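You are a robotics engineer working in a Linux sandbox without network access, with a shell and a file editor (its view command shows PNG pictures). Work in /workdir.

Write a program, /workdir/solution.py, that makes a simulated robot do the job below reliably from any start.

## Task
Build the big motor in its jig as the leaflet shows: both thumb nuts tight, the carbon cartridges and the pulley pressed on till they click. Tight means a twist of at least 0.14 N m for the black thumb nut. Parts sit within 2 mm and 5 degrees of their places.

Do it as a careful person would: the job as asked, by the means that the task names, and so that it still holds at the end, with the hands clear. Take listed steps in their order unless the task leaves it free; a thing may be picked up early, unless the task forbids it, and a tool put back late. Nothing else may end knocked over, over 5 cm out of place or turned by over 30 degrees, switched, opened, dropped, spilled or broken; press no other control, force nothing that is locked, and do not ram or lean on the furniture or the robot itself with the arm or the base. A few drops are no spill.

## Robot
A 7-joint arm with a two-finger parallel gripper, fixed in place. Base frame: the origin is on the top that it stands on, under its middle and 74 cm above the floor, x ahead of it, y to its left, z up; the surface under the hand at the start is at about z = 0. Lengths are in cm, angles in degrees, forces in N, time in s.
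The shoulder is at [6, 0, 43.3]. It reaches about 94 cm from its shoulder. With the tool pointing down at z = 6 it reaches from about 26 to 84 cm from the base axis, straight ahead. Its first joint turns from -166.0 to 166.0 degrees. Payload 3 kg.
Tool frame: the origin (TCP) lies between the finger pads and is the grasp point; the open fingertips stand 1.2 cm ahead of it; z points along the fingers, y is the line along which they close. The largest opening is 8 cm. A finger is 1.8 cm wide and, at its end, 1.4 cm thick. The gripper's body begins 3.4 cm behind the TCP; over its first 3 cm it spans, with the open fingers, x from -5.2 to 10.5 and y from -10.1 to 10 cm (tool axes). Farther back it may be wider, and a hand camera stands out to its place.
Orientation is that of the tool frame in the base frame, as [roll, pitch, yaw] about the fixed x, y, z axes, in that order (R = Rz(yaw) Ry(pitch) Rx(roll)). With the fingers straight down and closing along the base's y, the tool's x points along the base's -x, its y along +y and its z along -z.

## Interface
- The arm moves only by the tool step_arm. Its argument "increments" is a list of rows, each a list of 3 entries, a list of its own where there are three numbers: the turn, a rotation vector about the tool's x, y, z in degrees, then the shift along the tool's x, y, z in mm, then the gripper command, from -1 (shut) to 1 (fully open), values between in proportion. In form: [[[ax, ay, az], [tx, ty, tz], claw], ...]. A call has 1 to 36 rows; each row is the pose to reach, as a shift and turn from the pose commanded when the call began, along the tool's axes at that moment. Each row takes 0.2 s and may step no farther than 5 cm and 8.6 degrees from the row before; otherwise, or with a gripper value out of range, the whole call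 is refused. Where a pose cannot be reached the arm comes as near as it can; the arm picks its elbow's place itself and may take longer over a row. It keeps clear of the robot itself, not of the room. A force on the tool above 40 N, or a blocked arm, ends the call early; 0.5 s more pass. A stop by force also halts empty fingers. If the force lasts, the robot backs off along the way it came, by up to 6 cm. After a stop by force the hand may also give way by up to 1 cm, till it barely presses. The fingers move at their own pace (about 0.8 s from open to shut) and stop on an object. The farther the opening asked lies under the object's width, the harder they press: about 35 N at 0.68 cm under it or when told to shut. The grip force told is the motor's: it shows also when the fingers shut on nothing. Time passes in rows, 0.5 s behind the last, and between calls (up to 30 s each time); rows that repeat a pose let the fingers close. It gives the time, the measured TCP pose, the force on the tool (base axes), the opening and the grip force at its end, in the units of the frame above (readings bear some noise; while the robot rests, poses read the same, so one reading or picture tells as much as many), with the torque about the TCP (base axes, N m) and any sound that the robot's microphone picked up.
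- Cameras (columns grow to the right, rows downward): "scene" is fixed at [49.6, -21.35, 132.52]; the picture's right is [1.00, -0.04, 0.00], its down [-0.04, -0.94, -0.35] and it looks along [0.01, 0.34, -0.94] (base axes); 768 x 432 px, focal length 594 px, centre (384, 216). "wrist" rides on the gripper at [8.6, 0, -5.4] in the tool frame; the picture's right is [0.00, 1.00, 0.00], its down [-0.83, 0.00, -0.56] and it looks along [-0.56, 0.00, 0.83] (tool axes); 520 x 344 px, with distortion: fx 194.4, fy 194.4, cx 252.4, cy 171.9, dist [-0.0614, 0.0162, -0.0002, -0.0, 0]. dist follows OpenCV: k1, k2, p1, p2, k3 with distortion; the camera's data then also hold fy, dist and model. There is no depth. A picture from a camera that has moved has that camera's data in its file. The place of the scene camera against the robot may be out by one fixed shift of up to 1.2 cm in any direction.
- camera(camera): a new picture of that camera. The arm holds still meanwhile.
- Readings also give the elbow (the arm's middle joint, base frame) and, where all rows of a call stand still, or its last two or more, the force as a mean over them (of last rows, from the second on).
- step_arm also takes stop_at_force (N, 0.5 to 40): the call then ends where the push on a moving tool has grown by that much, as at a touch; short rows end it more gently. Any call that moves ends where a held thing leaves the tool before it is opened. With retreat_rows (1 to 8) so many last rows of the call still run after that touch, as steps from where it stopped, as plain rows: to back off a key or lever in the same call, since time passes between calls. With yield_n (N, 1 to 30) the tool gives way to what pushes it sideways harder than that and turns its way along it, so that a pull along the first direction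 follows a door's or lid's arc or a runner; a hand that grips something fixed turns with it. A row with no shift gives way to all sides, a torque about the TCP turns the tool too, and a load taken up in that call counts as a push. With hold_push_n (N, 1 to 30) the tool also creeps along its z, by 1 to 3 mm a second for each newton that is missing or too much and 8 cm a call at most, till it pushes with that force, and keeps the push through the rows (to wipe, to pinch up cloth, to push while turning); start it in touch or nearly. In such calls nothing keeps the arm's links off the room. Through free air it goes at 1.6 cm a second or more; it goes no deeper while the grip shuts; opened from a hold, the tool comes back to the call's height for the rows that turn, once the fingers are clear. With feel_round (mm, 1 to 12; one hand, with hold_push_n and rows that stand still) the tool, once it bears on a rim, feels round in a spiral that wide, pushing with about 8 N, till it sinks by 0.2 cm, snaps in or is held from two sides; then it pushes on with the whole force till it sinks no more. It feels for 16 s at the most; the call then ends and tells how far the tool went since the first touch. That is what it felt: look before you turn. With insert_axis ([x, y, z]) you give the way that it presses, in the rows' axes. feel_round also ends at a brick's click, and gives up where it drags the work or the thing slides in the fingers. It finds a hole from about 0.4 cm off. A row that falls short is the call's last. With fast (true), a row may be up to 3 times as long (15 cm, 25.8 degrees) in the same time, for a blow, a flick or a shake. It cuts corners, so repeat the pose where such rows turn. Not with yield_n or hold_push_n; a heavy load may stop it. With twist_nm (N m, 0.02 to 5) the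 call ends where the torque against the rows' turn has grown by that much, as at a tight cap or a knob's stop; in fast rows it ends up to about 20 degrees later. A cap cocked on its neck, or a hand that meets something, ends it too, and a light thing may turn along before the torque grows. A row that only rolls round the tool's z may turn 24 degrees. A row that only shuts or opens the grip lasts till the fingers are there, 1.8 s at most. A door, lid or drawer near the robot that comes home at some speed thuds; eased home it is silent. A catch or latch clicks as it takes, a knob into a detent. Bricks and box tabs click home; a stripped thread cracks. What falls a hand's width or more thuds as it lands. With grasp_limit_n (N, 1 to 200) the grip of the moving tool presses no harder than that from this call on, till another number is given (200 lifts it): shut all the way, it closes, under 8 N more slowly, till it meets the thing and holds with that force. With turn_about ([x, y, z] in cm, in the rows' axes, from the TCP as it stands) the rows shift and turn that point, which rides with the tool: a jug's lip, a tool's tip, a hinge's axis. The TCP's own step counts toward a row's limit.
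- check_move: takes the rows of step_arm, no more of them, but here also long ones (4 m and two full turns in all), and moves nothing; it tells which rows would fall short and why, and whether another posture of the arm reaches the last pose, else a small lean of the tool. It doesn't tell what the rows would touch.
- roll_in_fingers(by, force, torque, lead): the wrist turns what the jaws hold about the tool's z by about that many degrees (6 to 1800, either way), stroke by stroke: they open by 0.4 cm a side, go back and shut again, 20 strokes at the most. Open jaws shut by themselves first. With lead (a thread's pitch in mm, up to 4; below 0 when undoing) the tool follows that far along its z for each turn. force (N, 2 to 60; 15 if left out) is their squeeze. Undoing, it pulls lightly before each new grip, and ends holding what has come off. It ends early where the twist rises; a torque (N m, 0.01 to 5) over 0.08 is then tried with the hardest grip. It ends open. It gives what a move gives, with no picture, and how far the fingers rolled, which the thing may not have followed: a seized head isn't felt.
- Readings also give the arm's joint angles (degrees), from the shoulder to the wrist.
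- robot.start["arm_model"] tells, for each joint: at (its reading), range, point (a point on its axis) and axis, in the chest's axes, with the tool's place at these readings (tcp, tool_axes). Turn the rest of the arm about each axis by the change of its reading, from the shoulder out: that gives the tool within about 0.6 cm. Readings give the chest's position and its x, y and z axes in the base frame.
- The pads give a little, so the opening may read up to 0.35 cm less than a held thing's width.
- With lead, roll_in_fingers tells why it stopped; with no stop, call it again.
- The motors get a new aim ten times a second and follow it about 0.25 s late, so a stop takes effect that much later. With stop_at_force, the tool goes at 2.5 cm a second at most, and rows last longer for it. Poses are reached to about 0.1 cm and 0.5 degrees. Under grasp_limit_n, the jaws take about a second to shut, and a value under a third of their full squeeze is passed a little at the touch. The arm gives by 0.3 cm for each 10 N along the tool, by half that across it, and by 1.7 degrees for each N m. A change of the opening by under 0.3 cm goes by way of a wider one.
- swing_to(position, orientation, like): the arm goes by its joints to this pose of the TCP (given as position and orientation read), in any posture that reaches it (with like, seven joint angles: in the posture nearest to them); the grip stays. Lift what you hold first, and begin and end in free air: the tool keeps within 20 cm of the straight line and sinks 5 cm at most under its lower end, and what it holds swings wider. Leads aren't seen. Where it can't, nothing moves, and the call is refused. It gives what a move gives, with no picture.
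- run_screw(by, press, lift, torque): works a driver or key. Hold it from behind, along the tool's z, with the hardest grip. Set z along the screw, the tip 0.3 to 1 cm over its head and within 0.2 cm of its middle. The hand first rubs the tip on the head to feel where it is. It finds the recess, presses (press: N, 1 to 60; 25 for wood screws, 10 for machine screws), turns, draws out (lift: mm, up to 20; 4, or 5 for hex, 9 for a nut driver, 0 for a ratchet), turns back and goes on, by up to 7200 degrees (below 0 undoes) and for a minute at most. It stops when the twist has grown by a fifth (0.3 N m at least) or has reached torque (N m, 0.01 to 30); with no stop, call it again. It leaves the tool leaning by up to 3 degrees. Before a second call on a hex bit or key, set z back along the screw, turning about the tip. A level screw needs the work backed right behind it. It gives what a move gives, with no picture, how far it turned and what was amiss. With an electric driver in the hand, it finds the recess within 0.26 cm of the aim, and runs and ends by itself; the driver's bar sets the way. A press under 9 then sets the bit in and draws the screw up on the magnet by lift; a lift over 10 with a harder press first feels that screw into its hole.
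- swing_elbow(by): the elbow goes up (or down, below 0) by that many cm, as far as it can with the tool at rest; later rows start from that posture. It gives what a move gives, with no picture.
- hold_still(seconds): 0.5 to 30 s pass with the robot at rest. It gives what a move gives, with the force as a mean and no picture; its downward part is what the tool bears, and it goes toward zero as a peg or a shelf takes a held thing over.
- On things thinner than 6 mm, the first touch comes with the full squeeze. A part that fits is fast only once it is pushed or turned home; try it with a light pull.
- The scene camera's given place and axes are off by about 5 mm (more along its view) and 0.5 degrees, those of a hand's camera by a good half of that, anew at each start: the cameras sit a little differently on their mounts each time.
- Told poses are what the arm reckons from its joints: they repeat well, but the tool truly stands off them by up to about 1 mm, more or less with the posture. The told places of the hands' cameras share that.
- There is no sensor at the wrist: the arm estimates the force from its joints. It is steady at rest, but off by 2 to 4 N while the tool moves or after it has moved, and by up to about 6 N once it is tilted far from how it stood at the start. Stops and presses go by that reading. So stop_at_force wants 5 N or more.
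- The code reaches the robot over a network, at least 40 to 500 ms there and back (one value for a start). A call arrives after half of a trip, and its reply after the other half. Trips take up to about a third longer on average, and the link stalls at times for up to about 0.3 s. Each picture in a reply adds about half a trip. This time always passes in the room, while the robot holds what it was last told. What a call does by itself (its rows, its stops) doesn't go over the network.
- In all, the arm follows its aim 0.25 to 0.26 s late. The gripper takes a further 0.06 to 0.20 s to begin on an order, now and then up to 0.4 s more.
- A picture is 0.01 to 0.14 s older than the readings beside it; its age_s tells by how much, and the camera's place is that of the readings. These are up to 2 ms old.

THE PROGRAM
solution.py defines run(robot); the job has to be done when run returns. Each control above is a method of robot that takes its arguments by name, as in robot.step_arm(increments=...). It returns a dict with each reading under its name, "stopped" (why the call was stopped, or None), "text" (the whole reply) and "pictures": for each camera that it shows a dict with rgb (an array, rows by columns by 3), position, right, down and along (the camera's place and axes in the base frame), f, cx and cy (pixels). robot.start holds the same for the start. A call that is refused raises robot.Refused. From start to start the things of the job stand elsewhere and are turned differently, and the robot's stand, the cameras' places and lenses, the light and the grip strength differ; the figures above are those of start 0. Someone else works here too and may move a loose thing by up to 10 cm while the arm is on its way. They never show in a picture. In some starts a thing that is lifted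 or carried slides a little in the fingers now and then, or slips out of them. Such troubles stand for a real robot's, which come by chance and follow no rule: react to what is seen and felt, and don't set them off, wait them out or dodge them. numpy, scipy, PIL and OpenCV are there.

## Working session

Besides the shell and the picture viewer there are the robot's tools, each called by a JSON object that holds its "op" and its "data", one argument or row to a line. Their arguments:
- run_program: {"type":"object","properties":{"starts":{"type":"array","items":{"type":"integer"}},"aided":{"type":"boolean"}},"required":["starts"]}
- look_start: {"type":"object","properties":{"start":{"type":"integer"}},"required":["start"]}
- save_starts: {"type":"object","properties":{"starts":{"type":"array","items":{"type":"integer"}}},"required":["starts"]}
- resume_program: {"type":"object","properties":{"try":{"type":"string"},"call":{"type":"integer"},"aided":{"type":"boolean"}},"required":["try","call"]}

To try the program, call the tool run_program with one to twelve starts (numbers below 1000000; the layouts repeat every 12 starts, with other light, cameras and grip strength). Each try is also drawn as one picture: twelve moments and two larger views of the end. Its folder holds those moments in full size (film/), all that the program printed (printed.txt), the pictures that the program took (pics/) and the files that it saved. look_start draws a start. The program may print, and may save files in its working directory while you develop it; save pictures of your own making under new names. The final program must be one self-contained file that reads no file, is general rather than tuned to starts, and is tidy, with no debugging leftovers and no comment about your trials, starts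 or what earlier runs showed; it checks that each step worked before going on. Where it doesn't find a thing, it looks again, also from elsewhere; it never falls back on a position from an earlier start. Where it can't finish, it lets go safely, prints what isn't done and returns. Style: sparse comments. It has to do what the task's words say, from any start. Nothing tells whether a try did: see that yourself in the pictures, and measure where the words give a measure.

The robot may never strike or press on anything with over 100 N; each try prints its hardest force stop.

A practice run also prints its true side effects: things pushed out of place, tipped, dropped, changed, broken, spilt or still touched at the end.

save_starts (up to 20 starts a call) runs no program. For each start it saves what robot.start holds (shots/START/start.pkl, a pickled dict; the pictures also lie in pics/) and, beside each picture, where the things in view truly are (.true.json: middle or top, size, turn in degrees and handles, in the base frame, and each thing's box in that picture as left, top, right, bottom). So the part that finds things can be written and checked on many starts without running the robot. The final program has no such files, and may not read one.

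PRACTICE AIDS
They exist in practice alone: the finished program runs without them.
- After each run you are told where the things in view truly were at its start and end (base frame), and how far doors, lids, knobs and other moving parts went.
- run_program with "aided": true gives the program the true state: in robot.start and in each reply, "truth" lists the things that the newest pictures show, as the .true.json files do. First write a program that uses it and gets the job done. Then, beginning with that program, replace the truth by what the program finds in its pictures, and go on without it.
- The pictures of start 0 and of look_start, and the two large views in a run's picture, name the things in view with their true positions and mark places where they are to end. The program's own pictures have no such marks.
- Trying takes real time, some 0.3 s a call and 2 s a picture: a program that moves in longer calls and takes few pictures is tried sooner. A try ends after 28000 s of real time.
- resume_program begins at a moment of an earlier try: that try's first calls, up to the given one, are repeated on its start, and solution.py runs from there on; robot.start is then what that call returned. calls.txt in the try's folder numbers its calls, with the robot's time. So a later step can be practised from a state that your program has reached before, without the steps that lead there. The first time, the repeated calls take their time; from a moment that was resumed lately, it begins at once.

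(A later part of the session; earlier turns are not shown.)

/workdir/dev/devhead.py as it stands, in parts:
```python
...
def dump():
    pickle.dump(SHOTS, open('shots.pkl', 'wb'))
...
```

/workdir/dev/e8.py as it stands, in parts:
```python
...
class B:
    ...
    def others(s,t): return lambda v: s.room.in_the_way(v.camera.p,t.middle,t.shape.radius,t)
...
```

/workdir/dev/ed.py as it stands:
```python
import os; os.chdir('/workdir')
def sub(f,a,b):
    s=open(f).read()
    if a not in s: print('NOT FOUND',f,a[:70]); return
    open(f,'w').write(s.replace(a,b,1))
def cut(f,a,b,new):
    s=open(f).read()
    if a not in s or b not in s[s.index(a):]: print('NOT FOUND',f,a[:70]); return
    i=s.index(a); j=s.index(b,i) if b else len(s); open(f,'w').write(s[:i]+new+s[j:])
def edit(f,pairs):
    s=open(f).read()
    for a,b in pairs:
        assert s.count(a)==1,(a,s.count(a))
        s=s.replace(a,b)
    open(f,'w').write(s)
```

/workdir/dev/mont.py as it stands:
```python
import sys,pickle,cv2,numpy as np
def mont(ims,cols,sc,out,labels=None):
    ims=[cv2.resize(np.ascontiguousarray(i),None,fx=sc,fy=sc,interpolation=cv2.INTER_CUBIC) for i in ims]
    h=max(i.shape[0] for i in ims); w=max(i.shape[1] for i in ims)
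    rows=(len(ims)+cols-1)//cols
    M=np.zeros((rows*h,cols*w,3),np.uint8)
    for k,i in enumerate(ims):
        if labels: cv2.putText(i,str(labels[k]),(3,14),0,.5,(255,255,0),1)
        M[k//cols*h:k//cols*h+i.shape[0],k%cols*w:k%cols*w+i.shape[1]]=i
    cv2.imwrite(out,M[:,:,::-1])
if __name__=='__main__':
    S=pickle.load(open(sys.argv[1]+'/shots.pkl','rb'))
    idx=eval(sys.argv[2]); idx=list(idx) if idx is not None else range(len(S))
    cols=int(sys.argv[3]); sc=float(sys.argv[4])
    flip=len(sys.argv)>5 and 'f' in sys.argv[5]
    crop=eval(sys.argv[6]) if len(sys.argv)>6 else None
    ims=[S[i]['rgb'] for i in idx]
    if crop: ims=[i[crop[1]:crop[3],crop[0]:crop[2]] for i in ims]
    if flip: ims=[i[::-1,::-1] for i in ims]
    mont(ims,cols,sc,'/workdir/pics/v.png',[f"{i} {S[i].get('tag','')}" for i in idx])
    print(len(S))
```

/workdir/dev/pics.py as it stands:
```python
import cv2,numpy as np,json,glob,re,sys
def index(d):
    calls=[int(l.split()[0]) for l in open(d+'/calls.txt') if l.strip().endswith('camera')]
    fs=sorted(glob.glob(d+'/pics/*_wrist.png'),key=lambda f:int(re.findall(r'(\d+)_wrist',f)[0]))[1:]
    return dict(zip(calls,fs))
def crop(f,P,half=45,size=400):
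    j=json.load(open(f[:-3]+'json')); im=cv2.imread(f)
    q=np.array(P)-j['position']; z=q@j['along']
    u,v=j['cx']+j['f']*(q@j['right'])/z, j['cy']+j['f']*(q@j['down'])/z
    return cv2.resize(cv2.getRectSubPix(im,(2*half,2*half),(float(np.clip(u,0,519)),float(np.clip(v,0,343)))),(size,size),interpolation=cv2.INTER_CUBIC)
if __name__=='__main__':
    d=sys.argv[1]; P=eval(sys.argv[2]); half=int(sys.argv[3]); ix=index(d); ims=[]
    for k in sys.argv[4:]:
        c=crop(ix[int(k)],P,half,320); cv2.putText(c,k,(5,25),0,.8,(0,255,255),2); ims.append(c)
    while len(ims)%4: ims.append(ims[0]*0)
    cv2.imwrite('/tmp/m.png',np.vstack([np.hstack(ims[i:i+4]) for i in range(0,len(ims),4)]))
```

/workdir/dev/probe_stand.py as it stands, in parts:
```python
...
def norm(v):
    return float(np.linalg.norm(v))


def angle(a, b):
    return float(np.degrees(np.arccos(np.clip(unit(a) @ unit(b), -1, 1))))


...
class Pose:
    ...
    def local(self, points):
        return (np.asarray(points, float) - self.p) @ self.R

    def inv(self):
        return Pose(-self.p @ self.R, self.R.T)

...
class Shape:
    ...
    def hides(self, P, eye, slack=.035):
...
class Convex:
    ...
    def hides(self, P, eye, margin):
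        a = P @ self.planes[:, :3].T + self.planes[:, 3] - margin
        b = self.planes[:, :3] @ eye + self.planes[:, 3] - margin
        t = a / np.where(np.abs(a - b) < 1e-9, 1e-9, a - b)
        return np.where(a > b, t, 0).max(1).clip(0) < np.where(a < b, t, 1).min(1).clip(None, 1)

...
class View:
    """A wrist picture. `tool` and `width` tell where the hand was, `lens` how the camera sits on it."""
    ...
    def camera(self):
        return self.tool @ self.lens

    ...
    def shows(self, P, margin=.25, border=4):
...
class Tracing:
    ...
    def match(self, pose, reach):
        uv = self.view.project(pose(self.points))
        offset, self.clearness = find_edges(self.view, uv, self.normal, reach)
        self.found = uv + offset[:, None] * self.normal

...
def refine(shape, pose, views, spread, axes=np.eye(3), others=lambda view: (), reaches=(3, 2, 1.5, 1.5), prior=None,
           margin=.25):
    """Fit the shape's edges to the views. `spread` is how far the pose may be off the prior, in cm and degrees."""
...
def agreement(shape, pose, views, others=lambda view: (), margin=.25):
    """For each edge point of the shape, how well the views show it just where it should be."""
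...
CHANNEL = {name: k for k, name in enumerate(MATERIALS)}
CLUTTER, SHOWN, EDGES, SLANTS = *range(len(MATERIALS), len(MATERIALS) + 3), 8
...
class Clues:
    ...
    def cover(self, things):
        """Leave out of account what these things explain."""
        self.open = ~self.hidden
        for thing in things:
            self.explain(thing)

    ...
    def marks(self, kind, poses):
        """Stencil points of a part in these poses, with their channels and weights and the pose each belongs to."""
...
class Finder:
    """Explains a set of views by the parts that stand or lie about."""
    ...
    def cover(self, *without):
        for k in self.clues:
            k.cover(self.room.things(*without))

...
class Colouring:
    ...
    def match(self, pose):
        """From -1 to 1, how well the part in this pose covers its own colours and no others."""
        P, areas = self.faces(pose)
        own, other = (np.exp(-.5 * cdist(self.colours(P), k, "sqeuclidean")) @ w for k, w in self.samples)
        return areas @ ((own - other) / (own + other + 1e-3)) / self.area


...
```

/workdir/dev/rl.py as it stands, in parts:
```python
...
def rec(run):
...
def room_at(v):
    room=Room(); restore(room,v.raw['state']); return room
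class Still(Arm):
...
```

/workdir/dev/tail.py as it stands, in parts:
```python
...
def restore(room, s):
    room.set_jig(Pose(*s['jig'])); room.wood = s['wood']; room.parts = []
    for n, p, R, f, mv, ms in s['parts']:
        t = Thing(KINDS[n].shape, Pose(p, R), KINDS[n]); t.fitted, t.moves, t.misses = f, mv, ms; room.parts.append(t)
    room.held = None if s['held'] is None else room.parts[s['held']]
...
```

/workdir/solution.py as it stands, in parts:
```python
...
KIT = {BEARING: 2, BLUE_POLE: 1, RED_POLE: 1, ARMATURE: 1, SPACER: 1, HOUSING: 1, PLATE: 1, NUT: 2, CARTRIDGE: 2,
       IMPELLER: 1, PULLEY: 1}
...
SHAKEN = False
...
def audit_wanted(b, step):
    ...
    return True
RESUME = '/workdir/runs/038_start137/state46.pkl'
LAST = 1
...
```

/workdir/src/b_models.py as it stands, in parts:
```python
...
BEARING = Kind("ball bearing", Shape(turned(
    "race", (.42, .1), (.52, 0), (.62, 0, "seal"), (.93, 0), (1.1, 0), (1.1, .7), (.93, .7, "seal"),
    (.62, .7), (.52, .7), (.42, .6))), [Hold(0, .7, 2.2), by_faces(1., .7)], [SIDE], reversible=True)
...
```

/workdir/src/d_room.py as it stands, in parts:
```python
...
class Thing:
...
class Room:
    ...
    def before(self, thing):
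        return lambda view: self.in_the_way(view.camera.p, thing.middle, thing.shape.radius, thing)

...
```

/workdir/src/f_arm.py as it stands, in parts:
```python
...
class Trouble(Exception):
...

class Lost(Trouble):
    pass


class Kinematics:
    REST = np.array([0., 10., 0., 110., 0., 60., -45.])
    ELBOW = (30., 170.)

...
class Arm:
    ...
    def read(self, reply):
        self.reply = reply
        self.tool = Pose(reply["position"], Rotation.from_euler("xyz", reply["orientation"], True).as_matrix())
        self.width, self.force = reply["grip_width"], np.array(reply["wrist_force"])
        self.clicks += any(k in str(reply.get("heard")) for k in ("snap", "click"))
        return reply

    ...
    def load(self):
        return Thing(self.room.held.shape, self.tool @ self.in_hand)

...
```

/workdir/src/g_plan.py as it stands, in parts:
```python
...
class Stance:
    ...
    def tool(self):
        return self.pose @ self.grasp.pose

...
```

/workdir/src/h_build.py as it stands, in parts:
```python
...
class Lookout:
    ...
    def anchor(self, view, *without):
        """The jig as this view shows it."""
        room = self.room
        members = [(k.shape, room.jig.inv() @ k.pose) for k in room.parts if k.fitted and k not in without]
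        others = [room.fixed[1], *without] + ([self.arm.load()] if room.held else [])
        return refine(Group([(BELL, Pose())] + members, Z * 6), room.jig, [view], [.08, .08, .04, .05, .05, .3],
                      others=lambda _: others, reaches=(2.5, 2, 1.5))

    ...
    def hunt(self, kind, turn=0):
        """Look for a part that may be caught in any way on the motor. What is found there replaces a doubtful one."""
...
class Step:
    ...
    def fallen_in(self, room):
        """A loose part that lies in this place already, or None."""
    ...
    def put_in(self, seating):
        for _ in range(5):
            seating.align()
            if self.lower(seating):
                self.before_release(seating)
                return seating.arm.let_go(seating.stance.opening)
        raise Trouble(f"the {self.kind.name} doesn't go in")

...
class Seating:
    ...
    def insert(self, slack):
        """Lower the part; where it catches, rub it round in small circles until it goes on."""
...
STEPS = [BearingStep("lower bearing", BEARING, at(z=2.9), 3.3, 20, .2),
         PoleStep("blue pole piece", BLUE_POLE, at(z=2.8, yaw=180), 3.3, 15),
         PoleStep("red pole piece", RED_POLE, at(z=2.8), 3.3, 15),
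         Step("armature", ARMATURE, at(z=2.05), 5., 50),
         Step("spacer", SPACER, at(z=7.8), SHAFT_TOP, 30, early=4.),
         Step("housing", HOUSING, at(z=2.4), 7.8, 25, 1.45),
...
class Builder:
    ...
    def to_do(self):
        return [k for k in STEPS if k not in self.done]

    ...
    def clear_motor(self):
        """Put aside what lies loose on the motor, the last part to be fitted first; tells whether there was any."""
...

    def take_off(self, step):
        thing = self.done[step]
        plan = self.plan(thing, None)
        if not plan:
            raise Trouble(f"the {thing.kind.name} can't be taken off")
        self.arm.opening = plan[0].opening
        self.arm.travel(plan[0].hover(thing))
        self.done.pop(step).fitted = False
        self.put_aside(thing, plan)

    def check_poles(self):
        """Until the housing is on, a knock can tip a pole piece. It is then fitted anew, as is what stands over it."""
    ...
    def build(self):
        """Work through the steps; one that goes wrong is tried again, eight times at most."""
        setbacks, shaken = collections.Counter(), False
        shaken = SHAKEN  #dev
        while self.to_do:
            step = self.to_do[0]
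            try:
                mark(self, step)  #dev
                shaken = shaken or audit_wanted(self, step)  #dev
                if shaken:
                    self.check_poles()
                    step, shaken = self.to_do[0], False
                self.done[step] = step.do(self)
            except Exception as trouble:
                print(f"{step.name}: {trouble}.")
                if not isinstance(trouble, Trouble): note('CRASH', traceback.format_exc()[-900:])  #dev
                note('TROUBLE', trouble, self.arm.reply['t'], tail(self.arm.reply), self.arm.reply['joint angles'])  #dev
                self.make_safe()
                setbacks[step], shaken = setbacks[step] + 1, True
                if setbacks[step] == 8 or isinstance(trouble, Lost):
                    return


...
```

```bash
cd /workdir; sed -n 1,75p runs/042_start137/log.txt | cut -c1-170; grep -c hunt runs/042_start137/log.txt; tail -1 runs/042_start137/log.txt
```

```text
STEP 0 lower bearing call 47 t 128.30 cpu 0.69 MB 105 [23, 24, 6, 133, -5, 24, -6] #-1
  study 0.36 0.25 0.42 0.24 True 2 #0
 exam [0.01 -0.01 -0.03] tilt 0.00 q 0.24 h 0.36 0.37 131 last [-0.00 0.00 -0.00] #0
  study 0.32 0.17 0.30 0.16 False 28 #1
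 exam [-0.40 0.50 -0.80] tilt 0.01 q 0.22 h 0.32 0.28 110 last [-0.00 -0.01 -0.00] #1
  study 0.39 0.16 0.35 0.15 False 28 #2
 exam [0.29 -0.38 -0.01] tilt 0.01 q 0.22 h 0.39 0.38 109 last [-0.00 -0.01 -0.00] #2
 weak 0.39 0.22 #2
  study 0.69 0.66 0.68 0.68 True 2 #3
 exam [0.06 -0.01 -0.01] tilt 0.01 q 0.84 h 0.69 0.68 130 last [-0.00 -0.00 0.00] #3
  study 0.65 0.63 0.66 0.63 False 2 #4
 exam [-0.00 0.01 0.03] tilt 0.03 q 0.76 h 0.65 0.62 131 last [0.00 0.01 -0.00] #4
  study 0.67 0.65 0.68 0.65 False 2 #5
 exam [0.01 0.02 -0.02] tilt 0.02 q 0.74 h 0.67 0.71 131 last [0.01 0.00 0.00] #5
 plan True w 2.20 ov 0.39 lean 0.02 0.00 lean 0.00 3.55 [50.99 25.49 3.07] #5
  study 0.68 0.67 0.67 0.64 False 2 #6
 exam [-0.01 -0.00 0.02] tilt 0.02 q 0.72 h 0.68 0.74 162 last [-0.00 0.00 0.00] #6
 grip [0.02 -0.01 0.00] 2.12 2.20 [-0.50 0.50 0.70] #6
 inhand 1.16 0.67 [0.00 -0.01 0.00] [-0.08 -0.48 -0.00] w 2.09 #7
 anchor [-0.01 -0.05 0.01] 0.09 #7
 inhand 1.01 0.52 [0.00 -0.00 -0.02] [0.06 -0.76 0.00] w 2.09 #8
 anchor [-0.00 -0.01 -0.03] 0.02 #8
  stop 0.34 [0.50 -0.40 1.30] #8
 inhand 0.76 0.39 [-0.14 0.00 -0.05] [-0.07 1.09 -0.01] w 2.09 #9
 anchor [0.00 -0.02 -0.04] 0.03 #9
  down? 0.36 0.25 #9
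 inhand 0.99 0.48 [0.02 -0.00 -0.08] [0.00 -3.02 0.00] w 2.09 #10
 anchor [0.00 -0.01 -0.05] 0.04 #10
  stop 0.46 [0.30 0.40 1.60] #10
 inhand 0.98 0.45 [0.02 0.01 -0.01] [0.00 -0.72 -0.01] w 2.09 #11
 anchor [-0.01 -0.00 -0.03] 0.06 #11
  down? 0.45 0.25 #11
 inhand 1.04 0.49 [0.02 -0.00 -0.01] [-0.00 -0.34 -0.01] w 2.09 #12
 anchor [-0.00 -0.01 -0.06] 0.12 #12
  stop 0.45 [-0.80 0.10 1.80] #12
 inhand 1.01 0.46 [0.02 -0.00 -0.01] [0.02 -0.65 0.01] w 2.09 #13
 anchor [-0.01 0.01 -0.04] -0.10 #13
  down? 0.50 0.25 #13
 inhand 1.04 0.47 [0.01 -0.00 -0.01] [0.09 -0.25 0.07] w 2.09 #14
 anchor [0.00 0.01 -0.05] -0.06 #14
  stop 0.48 [-0.30 -0.30 2.40] #14
 inhand 1.01 0.48 [0.02 -0.00 -0.01] [-0.01 -0.36 -0.01] w 2.09 #15
 anchor [-0.01 0.00 -0.05] 0.09 #15
  down? 0.51 0.25 #15
 inhand 1.01 0.47 [-0.00 -0.00 -0.00] [0.07 -0.38 0.06] w 2.09 #16
 anchor [-0.02 -0.03 -0.05] 0.08 #16
  stop 0.54 [1.80 -0.50 1.40] #16
 inhand 1.04 0.49 [0.01 0.00 -0.01] [0.01 -0.19 0.01] w 2.09 #17
 anchor [-0.05 -0.01 -0.05] 0.06 #17
  down? 0.54 0.25 #17
TROUBLE the ball bearing doesn't go in 305.40  [-1.5, 46.9, 25.3, 121.9, -66.2, 25.4, -60.7] #17
 inhand 1.02 0.46 [0.01 0.01 -0.01] [-0.02 0.32 -0.02] w 2.09 #18
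 put [-0.01 0.07 0.02] [0.60 -0.50 1.50] #18
STEP 0 lower bearing call 180 t 323.60 cpu 26.57 MB 207 [4, 39, 0, 142, -43, -5, -12] #18
 exam [-0.03 -0.03 -0.20] tilt 0.01 q 0.79 h 0.66 0.66 135 last [-0.00 -0.00 0.00] #19
 plan True w 2.20 ov 0.39 lean 0.01 0.00 lean 0.00 3.55 [50.99 25.49 3.07] #19
  study 0.62 0.59 0.62 0.60 False 2 #20
 exam [0.01 0.01 0.05] tilt 0.01 q 0.77 h 0.62 0.59 171 last [-0.00 0.01 0.00] #20
 grip [0.02 -0.01 -0.06] 2.09 2.20 [-0.70 -0.10 0.50] #20
 inhand 1.17 0.69 [-0.00 -0.01 -0.00] [-0.09 -0.27 0.00] w 2.09 #21
 anchor [-0.05 -0.01 -0.00] 0.16 #21
 inhand 1.04 0.53 [0.01 -0.00 -0.01] [0.05 -0.23 0.01] w 2.09 #22
 anchor [-0.03 -0.00 -0.03] -0.02 #22
  stop 0.37 [-0.50 0.10 1.40] #22
 inhand 0.81 0.40 [-0.14 0.01 -0.06] [-0.08 0.20 -0.01] w 2.09 #23
 anchor [-0.04 -0.00 -0.05] 0.01 #23
  down? 0.42 0.25 #23
 inhand 1.00 0.48 [0.00 -0.00 -0.03] [0.06 -0.93 -0.01] w 2.09 #24
 anchor [-0.04 0.01 -0.04] 0.01 #24
  stop 0.47 [-0.20 -0.50 1.60] #24
 inhand 0.98 0.47 [0.02 -0.00 -0.02] [0.09 -0.61 0.01] w 2.09 #25
 anchor [-0.03 0.00 -0.05] 0.03 #25
  down? 0.48 0.25 #25
 inhand 1.04 0.51 [0.01 0.00 -0.01] [0.06 -0.27 0.01] w 2.09 #26
 anchor [-0.03 -0.01 -0.05] 0.05 #26
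0
END call 1035 cpu 163.55 MB 207 #120
```

```bash
cd /workdir && python3 - <<'E'
import sys,re,pickle; sys.path.insert(0,'dev')
from ed import *
edit('src/f_arm.py',[("class Lost(Trouble):\n    pass\n","class Lost(Trouble):\n    pass\n\n\nclass Blocked(Trouble):\n    pass\n")])
edit('src/h_build.py',[("""raise Trouble(f"the {self.kind.name} doesn't go in")""","""raise Blocked(f"the {self.kind.name} doesn't go in")"""),
("""        setbacks, shaken = collections.Counter(), False
        shaken = SHAKEN  #dev
""","""        setbacks, mishap = collections.Counter(), None
        mishap = SHAKEN  #dev
"""),
("""                shaken = shaken or audit_wanted(self, step)  #dev
                if shaken:
                    self.check_poles()
                    step, shaken = self.to_do[0], False
""","""                mishap = mishap or audit_wanted(self, step)  #dev
                if isinstance(mishap, Blocked):
                    self.unblock()
                if mishap:
                    self.check_poles()
                    step, mishap = self.to_do[0], None
"""),
("setbacks[step], shaken = setbacks[step] + 1, True","setbacks[step], mishap = setbacks[step] + 1, trouble"),
("""    def take_off(self, step):""","""    def unblock(self):
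        \"\"\"What kept a part from going in may be another one that isn't accounted for.\"\"\"
        for kind in filter(self.room.lacks, KIT):
            self.lookout.hunt(kind)
        if not self.to_do[0].fallen_in(self.room):
            self.clear_motor()

    def take_off(self, step):""")])
s=pickle.load(open('runs/038_start137/state46.pkl','rb'))
print([(p[0],p[1].round(1)) for p in s['parts'] if 'bearing' in p[0]])
s['parts']=[p for p in s['parts'] if not('bearing' in p[0] and p[1][0]>60)]
import numpy as np
s['leads']=[np.array([51.,25.5,5.])]
pickle.dump(s,open('runs/038_start137/state70.pkl','wb'))
E
sed -n '/def build/,/^def run/p' src/h_build.py; dev/mk.sh runs/038_start137/state70.pkl 0 && sed -i 's/setbacks\[step\] == 8/setbacks[step] == 1/' solution.py
```

```text
[('ball bearing', array([63.5, 20.9,  2.6])), ('ball bearing', array([38.4, 21. ,  2.6]))]
    def build(self):
        """Work through the steps; one that goes wrong is tried again, eight times at most."""
        setbacks, mishap = collections.Counter(), None
        mishap = SHAKEN  #dev
        while self.to_do:
            step = self.to_do[0]
            try:
                mark(self, step)  #dev
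                mishap = mishap or audit_wanted(self, step)  #dev
                if isinstance(mishap, Blocked):
                    self.unblock()
                if mishap:
                    self.check_poles()
                    step, mishap = self.to_do[0], None
                self.done[step] = step.do(self)
            except Exception as trouble:
                print(f"{step.name}: {trouble}.")
                if not isinstance(trouble, Trouble): note('CRASH', traceback.format_exc()[-900:])  #dev
                note('TROUBLE', trouble, self.arm.reply['t'], tail(self.arm.reply), self.arm.reply['joint angles'])  #dev
                self.make_safe()
                setbacks[step], mishap = setbacks[step] + 1, trouble
                if setbacks[step] == 8 or isinstance(trouble, Lost):
                    return


def run(robot):
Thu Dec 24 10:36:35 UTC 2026
```

{"op": "resume_program", "data": {
  "try": "runs/037_start137",
  "call": 70
}}

```text
start 137: the program ran to its end; ended at 335 s after 161 calls; force stops 0; side effects: none; picture: runs/043_start137/film.png
truly, at the start (base frame, cm): red pole piece middle [23.4, 25.8, 3.9], turned 45.0 degrees; blue pole piece middle [43.4, 39.1, 3.9], turned 117.0 degrees; ball bearing middle [38.5, 21.0, 3.0], turned 0.0 degrees; ball bearing middle [63.5, 21.0, 3.0], turned 0.0 degrees; armature middle [27.0, 16.9, 7.3], turned 72.0 degrees; steel motor housing middle [21.9, 37.0, 4.8], turned 98.0 degrees; brass spacer middle [51.9, 19.3, 2.6], turned 164.0 degrees; motor end plate middle [73.0, 30.4, 2.5], turned -93.0 degrees; white impeller middle [86.9, 20.5, 2.7], turned -168.0 degrees; black thumb nut middle [56.5, 39.9, 2.5], turned 61.0 degrees; black thumb nut middle [56.2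, 34.5, 2.5], turned -4.0 degrees; carbon cartridge middle [49.2, 44.8, 3.3], turned 46.0 degrees; carbon cartridge middle [47.4, 37.2, 3.3], turned 138.0 degrees; brass pulley middle [56.2, 16.8, 2.5], turned 71.0 degrees; leaflet middle [41.4, 60.3, 13.3], turned 1.0 degrees; motor end bell middle [51.0, 25.5, 6.2], turned 0.0 degrees
truly, at the end (base frame, cm): red pole piece middle [23.4, 25.8, 3.9], turned 45.0 degrees; blue pole piece middle [43.4, 39.1, 3.9], turned 117.0 degrees; ball bearing middle [46.5, 10.5, 0.4], turned -12.0 degrees; ball bearing middle [51.0, 25.5, 3.3], turned -55.0 degrees; armature middle [27.0, 16.9, 7.3], turned 72.0 degrees; steel motor housing middle [21.9, 37.0, 4.8], turned 98.0 degrees; brass spacer middle [51.9, 19.3, 2.6], turned 164.0 degrees; motor end plate middle [73.0, 30.4, 2.5], turned -93.0 degrees; white impeller middle [86.9, 20.5, 2.7], turned -168.0 degrees; black thumb nut middle [56.5, 39.9, 2.5], turned 61.0 degrees; black thumb nut middle [56.2, 34.5, 2.5], turned -4.0 degrees; carbon cartridge middle [49.2, 44.8, 3.3], turned 46.0 degrees; carbon cartridge middle [47.4, 37.2, 3.3], turned 138.0 degrees; brass pulley middle [56.2, 16.8, 2.5], turned 71.0 degrees; motor end bell middle [51.0, 25.5, 6.2], turned 0.0 degrees; big motor board middle [51.0, 32.5, 2.6], turned 0.0 degrees
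lower bearing: the ball bearing doesn't go in.
Not done: lower bearing
```

```bash
cd /workdir; sed -n 1,40p runs/043_start137/log.txt | cut -c1-170; cat dev/reexam.py | head -30; cat dev/rl.py | cut -c1-200
```

```text
STEP 0 lower bearing call 47 t 128.30 cpu 0.65 MB 106 [23, 24, 6, 133, -5, 24, -6] #-1
 found ball bearing [14.15 22.78 1.07] 90.00 0.47 #9
  study 0.62 0.60 0.60 0.55 False 2 #10
 exam [0.06 -0.01 -0.01] tilt 0.01 q 0.81 h 0.62 0.62 132 last [-0.00 0.00 0.00] #10
  study 0.64 0.62 0.65 0.63 False 2 #11
 exam [-0.01 0.03 0.01] tilt 0.02 q 0.75 h 0.64 0.68 131 last [-0.00 0.01 0.00] #11
  study 0.65 0.63 0.65 0.63 False 2 #12
 exam [0.01 -0.01 -0.00] tilt 0.03 q 0.72 h 0.65 0.67 131 last [0.00 -0.00 -0.00] #12
 plan True w 2.20 ov 0.39 lean 0.03 0.00 lean 0.00 3.55 [50.99 25.49 3.07] #12
  study 0.66 0.64 0.66 0.63 False 2 #13
 exam [-0.00 0.02 0.01] tilt 0.01 q 0.71 h 0.66 0.70 161 last [-0.00 0.01 0.00] #13
 grip [0.01 -0.00 -0.00] 2.12 2.20 [0.90 0.40 0.50] #13
 inhand 1.16 0.67 [-0.02 -0.00 -0.01] [-0.04 -0.47 -0.01] w 2.12 #14
 anchor [0.00 -0.03 0.02] 0.11 #14
 inhand 1.05 0.53 [0.01 -0.01 -0.02] [0.07 -0.74 0.01] w 2.12 #15
 anchor [-0.01 -0.00 -0.05] 0.02 #15
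  stop 0.35 [-0.40 -0.20 2.50] #15
 inhand 0.77 0.40 [-0.14 0.01 -0.05] [-0.03 0.59 0.00] w 2.09 #16
 anchor [0.01 -0.00 -0.03] 0.04 #16
  down? 0.40 0.25 #16
 inhand 0.96 0.47 [-0.01 -0.01 -0.04] [0.04 -1.62 -0.01] w 2.09 #17
 anchor [-0.00 -0.03 -0.04] 0.06 #17
  stop 0.42 [0.20 0.10 1.70] #17
 inhand 1.01 0.47 [0.02 0.00 -0.02] [0.11 -0.81 0.03] w 2.09 #18
 anchor [-0.01 -0.02 -0.04] 0.03 #18
  down? 0.45 0.25 #18
 inhand 1.08 0.52 [0.02 0.00 -0.02] [0.09 -0.24 0.03] w 2.09 #19
 anchor [0.01 -0.02 -0.02] 0.04 #19
  stop 0.49 [0.10 -1.00 2.20] #19
 inhand 0.95 0.45 [0.03 0.00 -0.02] [0.03 -0.95 -0.02] w 2.09 #20
 anchor [0.00 -0.01 -0.05] 0.10 #20
  down? 0.49 0.25 #20
 inhand 0.98 0.46 [0.00 -0.01 -0.01] [0.08 -0.48 0.05] w 2.09 #21
 anchor [0.00 -0.00 -0.05] 0.05 #21
  stop 0.52 [-0.60 -0.10 2.40] #21
 inhand 0.97 0.46 [0.02 0.01 -0.01] [-0.02 -0.49 -0.04] w 2.09 #22
 anchor [0.02 -0.02 -0.04] -0.11 #22
  down? 0.51 0.25 #22
 inhand 1.02 0.48 [0.01 -0.00 -0.01] [0.06 -0.11 0.05] w 2.09 #23
 anchor [0.01 0.01 -0.05] -0.09 #23
import sys; sys.path.insert(0,'dev')
from rl import *
import rl
def go(run, kind, idx, start=None):
    V=rec(run); arm=Still(V[idx[0]]); L=Lookout(arm); room=arm.room
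    thing=min(room.loose(kind), key=lambda k: norm(k.middle-room.jig.p)); views=[]
    print(run, 'prior', fmt(thing.middle), fmt(angle(thing.pose.axis,Z)))
    for i in idx:
        views.append(V[i]); t=time.process_time(); ok=L.examine(thing, views); print('  ->', ok, fmt(thing.middle), f'{time.process_time()-t:.0f}s')
        if not ok: break
if __name__=='__main__':
    go('035_start116', RED_POLE, [70]); go('035_start116', RED_POLE, [86,87,88]); go('035_start116', RED_POLE, [162,163,164])
    go('035_start108', RED_POLE, [57,58]); go('035_start108', RED_POLE, [103,104]); go('035_start108', RED_POLE, [174]);  go('035_start108', RED_POLE, [62,63,64])
# replay helpers: from rl import *
import glob,pickle,sys,os
for f in sorted(glob.glob('/workdir/src/*.py'))+['/workdir/dev/tail.py']:
    exec(compile(open(f).read(),f,'exec'))
sys.path.insert(0,'/workdir/dev')
from mont import mont
def note(*a): print(*map(fmt,a))
def record(*a): pass
def folder(run): return sorted(glob.glob(f'/workdir/runs/{run}*'))[-1]
def rec(run):
    V={}
    with open(folder(run)+'/rec.pkl','rb') as f:
        while True:
            try: a=pickle.load(f)
            except Exception: break
            if a[0]=='shot':
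                s=a[2]; T=Pose(s['p'],s['R']); v=View(s,T,s['w'],T.inv()@Pose(s['position'],np.column_stack([s[k] for k in ('right','down','along')]))@Pose(*s['state'].get('mount',((0,0,0),)))); v.raw
            elif a[0]=='fit': V[a[1]].fits.append((KINDS[a[2]].shape,Pose(*a[3:])))
            elif a[0]=='jig': V[a[1]].fits.append((BELL,Pose(*a[2:])))
    return V
def room_at(v):
    room=Room(); restore(room,v.raw['state']); return room
class Still(Arm):
    def __init__(s,v):
        st=v.raw['state']; s.room=room_at(v); s.kinematics=Kinematics(pickle.load(open('/workdir/shots/2/start.pkl','rb')))
        s.tool,s.width,s.aim,s.opening,s.lens=v.tool,v.width,Pose(*st['aim']),st['opening'],Pose(*st['lens']); s.in_hand=st['in_hand'] and Pose(*st['in_hand']); s.look=lambda:v
    def reaches(s,p): return True
def overlay(v,items,half=70,sc=3.5,centre=None,flip=True,margin=.12,others=()):
    uvs=[seen_edges(v,sh,po,others,spacing=2.5,margin=margin)[1] for sh,po in items]
    c=v.project(items[0][1](items[0][0].middle) if centre is None else centre)
    o=np.round(c-half).astype(int)
    im=cv2.warpAffine(v.rgb,np.array([[1/sc,0,o[0]],[0,1/sc,o[1]]],float),(int(2*half*sc),)*2,flags=cv2.INTER_CUBIC|cv2.WARP_INVERSE_MAP).clip(0,255)
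    im=(255*(im/255)**.75).astype(np.uint8)
    for uv,col in zip(uvs,[(0,255,0),(0,255,255),(255,0,255),(255,255,0)]*9):
        for p in uv: cv2.circle(im,tuple(np.round((p-o)*sc*16).astype(int).tolist()),16,col,-1,cv2.LINE_AA,4)
    return np.ascontiguousarray(im[::-1,::-1]) if flip else im
def show(V,idx,cols=3,half=70,sc=3,dz=2.,draw=True,parts=False,centre=None):
    ims=[]
    for i in idx:
        v=V[i]; items=list(v.fits)+([(t.shape,t.pose) for t in room_at(v).things() if t.kind] if parts else [])
        ims.append(overlay(v,items if draw else [],half,sc,v.tool(Z*dz) if centre is None else centre) if half else v.rgb[::-1,::-1])
    mont(ims,cols,1 if half else sc,'/workdir/pics/v.png',[f'{i} {V[i].tag}' for i in idx])
```

```bash
cd /workdir && sed -i 's/    def reaches(s,p): return True/    def preview(s,*p,**k): return ""/' dev/rl.py && cat > dev/seat.py <<'E'
import sys; sys.path.insert(0,'dev')
from rl import *
import pics, json
def views_of(d, calls, lens):
    ix=pics.index(d); j0=json.load(open(d+'/pics/000_wrist.json'))
    def cam(j): return Pose(j['position'],Rotation.from_matrix(np.column_stack([j[k] for k in('right','down','along')])).as_matrix())
    st=pickle.load(open('/workdir/shots/%d/start.pkl'%(int(d.split('start')[-1])%12),'rb'))
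    nominal=Pose(NOM_P,NOM_R)
    out=[]
    for c in calls:
        j=json.load(open(ix[c][:-3]+'json')); j['rgb']=cv2.imread(ix[c])[...,::-1].copy()
        out.append(View(j,cam(j)@nominal.inv(),8.,lens))
    return out
if __name__=='__main__':
    s=pickle.load(open('runs/038_start137/state70.pkl','rb'))
    V=rec('038_start137'); j0=json.load(open('runs/038_start137/pics/000_wrist.json'))
    ix=pics.index('runs/038_start137'); j=json.load(open(ix[min(ix)][:-3]+'json'))
    c=Pose(j['position'],Rotation.from_matrix(np.column_stack([j[k] for k in('right','down','along')])).as_matrix())
    n=V[0].tool.inv()@c; NOM_P,NOM_R=n.p,n.R; print(n.p, s['lens'][0])
    for calls in ((73,76,79,82),(95,98,101,104)):
        room=Room(); restore(room,s); views=views_of('runs/037_start137',calls,Pose(*s['lens']))
        t=Finder(room,views).hunt(BEARING,room.jig(Z*6))
        print('->',t and (t.middle-room.jig.p,angle(t.pose.axis,Z),t.share,t.quality))
        if t: room.parts.append(t); print('fallen', STEPS[0].fallen_in(room) is t)
E
python3 dev/seat.py
```

```text
[ 8.5591548  -0.06097438 -5.49069678] [ 9.00394032 -0.17378483 -6.02625822]

   cand [53.11 29.64 1.68] 96.81 1.96 0.24 0.51 164 True 
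   cand [50.12 29.22 1.65] 61.80 1.78 0.26 0.43 152 True 
   cand [52.70 29.61 1.79] 84.54 1.57 0.19 0.49 182 True 
   cand [52.86 29.08 4.63] 79.27 1.90 0.23 0.34 441 True
-> None

   cand [53.14 29.57 1.88] 84.30 2.31 0.27 0.49 176 True 
   cand [50.44 29.15 1.99] 58.06 2.44 0.31 0.42 229 False 
   cand [52.74 29.53 1.79] 93.10 1.74 0.21 0.51 175 True 
   cand [52.99 29.08 4.60] 100.79 2.15 0.26 0.33 398 True
-> None
```

```bash
cd /workdir && sed -n 1,95p src/e_find.py | cut -c1-150; grep -n "^def agreement" -A22 src/c_view.py
```

```text
# ---------------------------------------------------------------- finding parts

# A line of tints (log R/G and log B/G, against the wood's), its breadth, the span of log brightness,
# and how much it counts against a material if it looks like the ground.
MATERIALS = {
    "red": ((1., .2), (.55, .05), .15, (-2.6, .3), 1.), "blue": ((-.7, .92), (-.35, .52), .1, (-2., .4), 1.),
    "brass": ((.02, -.3), (.22, -1.5), .1, (-1.5, 1.2), .7), "copper": ((.18, -.12), (.36, -.3), .08, (-1.2, .7), .7),
    "black": ((-.24, .35), (.05, -.05), .08, (-3., -.7), 1.), "white": ((-.19, .28), (-.1, .14), .04, (-.6, 1.), .7),
    "steel": ((-.23, .37), (-.1, .14), .04, (-.9, 1.4), .6), "mirror": ((-.25, .36), (0, 0), .05, (-1.5, 1.4), .1),
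    "race": ((-.2, .33), (.3, .27), .08, (-1.2, 1.2), .7), "seal": ((.08, .28), (.6, .27), .08, (-1.3, .5), 1.),
    "mixed": ((-.25, .33), (.3, -.2), .1, (-2., -.3), .5), "ribbed": ((-.19, .28), (-.1, .14), .04, (-.9, 1.), .7)}
FAMILIES = [{"red"}, {"blue"}, {"brass", "copper"}, {"black", "mixed", "seal"},
            {"steel", "mirror", "race", "white", "ribbed"}]
CHANNEL = {name: k for k, name in enumerate(MATERIALS)}
CLUTTER, SHOWN, EDGES, SLANTS = *range(len(MATERIALS), len(MATERIALS) + 3), 8
TABLE_TINT, WOOD_TINTS = (-.27, .32), ((.18, -.33), (.3, -.48))


def tints(rgb):
    level = np.log(rgb + 3)
    return level[..., ::2] - level[..., 1:2], level[..., 1]


def likeness(tint, a, b, breadth):
    a, run = np.float32(a), np.float32(b) - np.float32(a)
    u, v = tint[..., 0] - a[0], tint[..., 1] - a[1]
    share = np.clip((u * run[0] + v * run[1]) / max(run @ run, 1e-6), 0, 1)
    return np.exp(((u - share * run[0]) ** 2 + (v - share * run[1]) ** 2) / (-2 * breadth ** 2))


def between(x, low, high, soft=.2):
    return np.clip(np.minimum(x - low, high - x) / soft + 1, 0, 1)


def dots(view, P, radius):
    """Where balls round these points show."""
    mask, Q = np.zeros(view.size[::-1], np.uint8), view.camera.local(P)
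    ahead = Q[:, 2] > .4 * np.hypot(Q[:, 0], Q[:, 1]) + .5
    sizes = np.round(2 * radius * view.focal[0] / Q[ahead, 2] + 2).astype(int)
    uv = np.round(view.project(P[ahead])).astype(np.int32)
    for size in np.unique(sizes):
        cv2.polylines(mask, np.repeat(uv[sizes == size, None], 2, 1), False, 1, int(size))
    return mask > 0


class Clues:
    """What each pixel of a view says for a material, for clutter and for an edge of each slant."""

    def __init__(self, view, room):
        self.view, self.outlines = view, {}
        tint, level = tints(view.smooth)
        tint = tint - room.wood
        rays = view.rays(2)
        eye = room.jig.local(view.camera.p)
        rays = rays @ room.jig.R
        spot, low = (eye + rays * ((eye[2] - z) / np.maximum(-rays[:, 2:], .05)) for z in (BOARD_TOP, 0))
        on_board = view.spread(BOARD.distance(spot * (1, 1, 0)) < 0, 2)
        off_limits = (WORKSPACE.distance(spot) > 0) | (LABEL.distance(spot) < .01)
        off_limits |= ~view.shows(view.camera.p + 30 * rays @ room.jig.R.T, .2, -9)
        for solid, pose in room.solids:
            off_limits |= solid.hides(pose.local(room.jig(low)), pose.local(view.camera.p), .3)
        ground = np.where(on_board, likeness(tint, (0, 0), (0, 0), .05), likeness(tint, TABLE_TINT, TABLE_TINT, .035))
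        self.hidden = view.spread(off_limits, 2) | dots(view, room.jig(BOARD_RIMS), .15)
        self.hidden[[0, -1]] = self.hidden[:, [0, -1]] = True
        weight = cv2.resize(ground * ~self.hidden + 1e-4, None, fx=.125, fy=.125, interpolation=cv2.INTER_AREA)
        coarse = cv2.resize(level, weight.shape[::-1], interpolation=cv2.INTER_AREA)
        light = cv2.GaussianBlur(weight * coarse, (0, 0), 4) / cv2.GaussianBlur(weight, (0, 0), 4)
        level = level - cv2.resize(light, level.shape[::-1])
        ground = np.minimum(1.3 * ground, 1) * between(level, -.45, .45, .25)
        layers = [(1 - ground) * (1.5 * likeness(tint, a, b, breadth) * between(level, *span) - .5) - doubt * ground
                  for a, b, breadth, span, doubt in MATERIALS.values()]
        steps = self.steps(view)
        busy = cv2.blur(np.max(steps, 0), (7, 7))
        for name, cap in (("ribbed", 1.5 * busy), ("white", 1 - 1.3 * busy)):
            layers[CHANNEL[name]] = np.minimum(layers[CHANNEL[name]], cap)
        self.layers = (100 * np.stack(layers + [1 - ground, np.ones_like(ground)] + steps)).astype(np.int8)
        self.cover([])

    @staticmethod
    def steps(view):
        gx, gy = (cv2.Sobel(view.smooth, -1, *k, scale=1 / 8) for k in ((1, 0), (0, 1)))
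        xx, xy, yy = (gx * gx).sum(2), (gx * gy).sum(2), (gy * gy).sum(2)
        floor, layers = 12 + .25 * cv2.blur(view.smooth.mean(2), (5, 5)), []
        for a in np.arange(SLANTS) * np.pi / SLANTS:
            c, s = float(np.cos(a)), float(np.sin(a))
            across = np.maximum(c * c * xx + 2 * c * s * xy + s * s * yy, 0)
            step = np.sqrt(across) * (across / (xx + yy + 1e-3)) ** 2 / floor
            layers.append(np.clip(cv2.dilate(step, CROSS) / .12 - .7, -.6, 1))
        return layers

    def cover(self, things):
        """Leave out of account what these things explain."""
        self.open = ~self.hidden
184:def agreement(shape, pose, views, others=lambda view: (), margin=.25):
185-    """For each edge point of the shape, how well the views show it just where it should be."""
186-    hits = []
187-    for view in views:
188-        tracing = Tracing(view, shape, pose, others(view), margin)
189-        tracing.match(pose, 1.5)
190-        hits.append(np.minimum(2.5 * tracing.clearness, 1) * np.exp(-.5 * (tracing.misses(pose) / .6) ** 2))
191-    return np.concatenate(hits)
```

```bash
cd /workdir && cat > dev/inplace.py <<'E'
import sys; sys.path.insert(0,'dev')
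from rl import *
import rl,re
rl.note=lambda *a:None
def stats(v,room,step):
    arm=Still(v); arm.room=room; L=Lookout(arm)
    thing=Thing(step.kind.shape,room.jig@step.place,step.kind)
    place=L.anchor(v)@step.place; others=room.before(thing)
    pose=refine(thing.shape,place,[v],[.07,.07,.15,1,1,2],others=others)
    h=agreement(thing.shape,pose,[v],others); thing.pose=pose
    F=Finder(room,[v]); k=F.clues[0]; k.cover([])
    P,uv,ch,w,_=k.marks(step.kind,[pose]); keep=(ch<CLUTTER)&v.shows(P,.1)
    for o in others(v): keep&=~o.shape.hides(o.pose.local(P),o.pose.local(v.camera.p),.02)
    val=k.read(ch,uv)/100
    col=(val*w)[keep].sum()/max(w[keep].sum(),1e-3)
    seal=keep&(ch==CHANNEL['seal'])
    return h.sum()/(len(h)+5),len(h),col,val[seal].mean() if seal.any() else 0
res=collections.defaultdict(list)
for d in sorted(glob.glob('runs/03[56]_start*'))[int(sys.argv[1])::2][:9]:
    V=rec(d[5:]); ver={}; cur=None
    for l in open(d+'/log.txt'):
        m=re.match(r'STEP (\d+)',l)
        if m: cur=int(m.group(1))
        if l.startswith(' verify') and cur is not None: ver[cur]=int(l.split('#')[-1])
    for n,step in enumerate(STEPS[:10]):
        if n not in ver: continue
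        def room_for(i):
            r=room_at(V[i]); r.held=None; pl=r.jig@step.place
            r.parts=[t for t in r.parts if not(t.kind is step.kind and norm(t.pose.p-pl.p)<.5)]; return r
        res[n,1].append(stats(V[ver[n]],room_for(ver[n]),step))
        if n==0:
            for i in range(2,8): res[n,0].append(stats(V[i],room_at(V[17]),step))
        elif n-1 in ver: res[n,0].append(stats(V[ver[n-1]],room_for(ver[n-1]),step))
pickle.dump(dict(res),open(f'/tmp/inpl{sys.argv[1]}.pkl','wb'))
E
(timeout 500 python3 dev/inplace.py 0 >/tmp/i0.txt 2>&1 & timeout 500 python3 dev/inplace.py 1 >/tmp/i1.txt 2>&1; wait); tail -3 /tmp/i0.txt; python3 - <<'E'
import pickle,numpy as np
a,b=(pickle.load(open(f'/tmp/inpl{k}.pkl','rb')) for k in (0,1))
for k in sorted(a):
    v=np.array(a[k]+b.get(k,[])); print(k,len(v),*[np.percentile(v[:,i],[0,50,100]).round(2) for i in range(4)])
E
```

```text
(0, 0) 108 [0.27 0.41 0.54] [ 91. 109. 125.] [-0.24  0.31  0.5 ] [-0.5  -0.49 -0.47]
(0, 1) 18 [0.5  0.6  0.68] [ 95. 104. 111.] [0.23 0.78 0.88] [-0.03  0.82  0.97]
(1, 0) 18 [0.3  0.4  0.49] [ 84.   88.5 100. ] [-0.01  0.16  0.35] [0. 0. 0.]
(1, 1) 18 [0.6  0.7  0.78] [ 86. 109. 120.] [0.58 0.78 0.95] [0. 0. 0.]
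(2, 0) 18 [0.27 0.37 0.43] [ 87.   97.5 137. ] [-0.48 -0.38 -0.31] [0. 0. 0.]
(2, 1) 18 [0.52 0.68 0.75] [ 90. 108. 121.] [0.12 0.56 0.74] [0. 0. 0.]
(3, 0) 18 [0.28 0.35 0.42] [185. 192. 199.] [-0.42 -0.39 -0.32] [0. 0. 0.]
(3, 1) 18 [0.68 0.79 0.84] [177. 200. 234.] [0.2  0.54 0.62] [0. 0. 0.]
(4, 0) 18 [0.16 0.25 0.36] [40.  50.5 63. ] [-0.52 -0.49 -0.48] [0. 0. 0.]
(4, 1) 18 [0.37 0.5  0.61] [47.  49.5 52. ] [-0.3  -0.21 -0.07] [0. 0. 0.]
(5, 0) 18 [0.23 0.3  0.39] [190.  203.5 213. ] [-0.38 -0.16 -0.07] [0. 0. 0.]
(5, 1) 18 [0.62 0.76 0.83] [166. 175. 211.] [-0.1   0.04  0.22] [0. 0. 0.]
(6, 0) 18 [0.2  0.27 0.31] [377. 398. 410.] [-0.41 -0.29 -0.11] [0. 0. 0.]
(6, 1) 18 [0.58 0.73 0.78] [339. 354. 431.] [0.71 0.84 0.92] [0. 0. 0.]
(7, 0) 18 [0.35 0.41 0.47] [ 99. 103. 122.] [0.06 0.26 0.32] [-0.52 -0.48 -0.48]
(7, 1) 18 [0.47 0.62 0.71] [ 96. 104. 108.] [0.18 0.53 0.79] [-0.49 -0.1   0.7 ]
(8, 0) 18 [0.06 0.14 0.29] [72. 80. 83.] [-0.62 -0.5  -0.48] [0. 0. 0.]
(8, 1) 18 [0.54 0.58 0.64] [71. 77. 78.] [0.57 0.73 0.87] [0. 0. 0.]
(9, 0) 18 [0.15 0.26 0.41] [57.  59.5 66. ] [-0.74 -0.68 -0.6 ] [0. 0. 0.]
(9, 1) 18 [0.57 0.64 0.7 ] [72. 77. 87.] [0.59 0.74 0.87] [0. 0. 0.]
```

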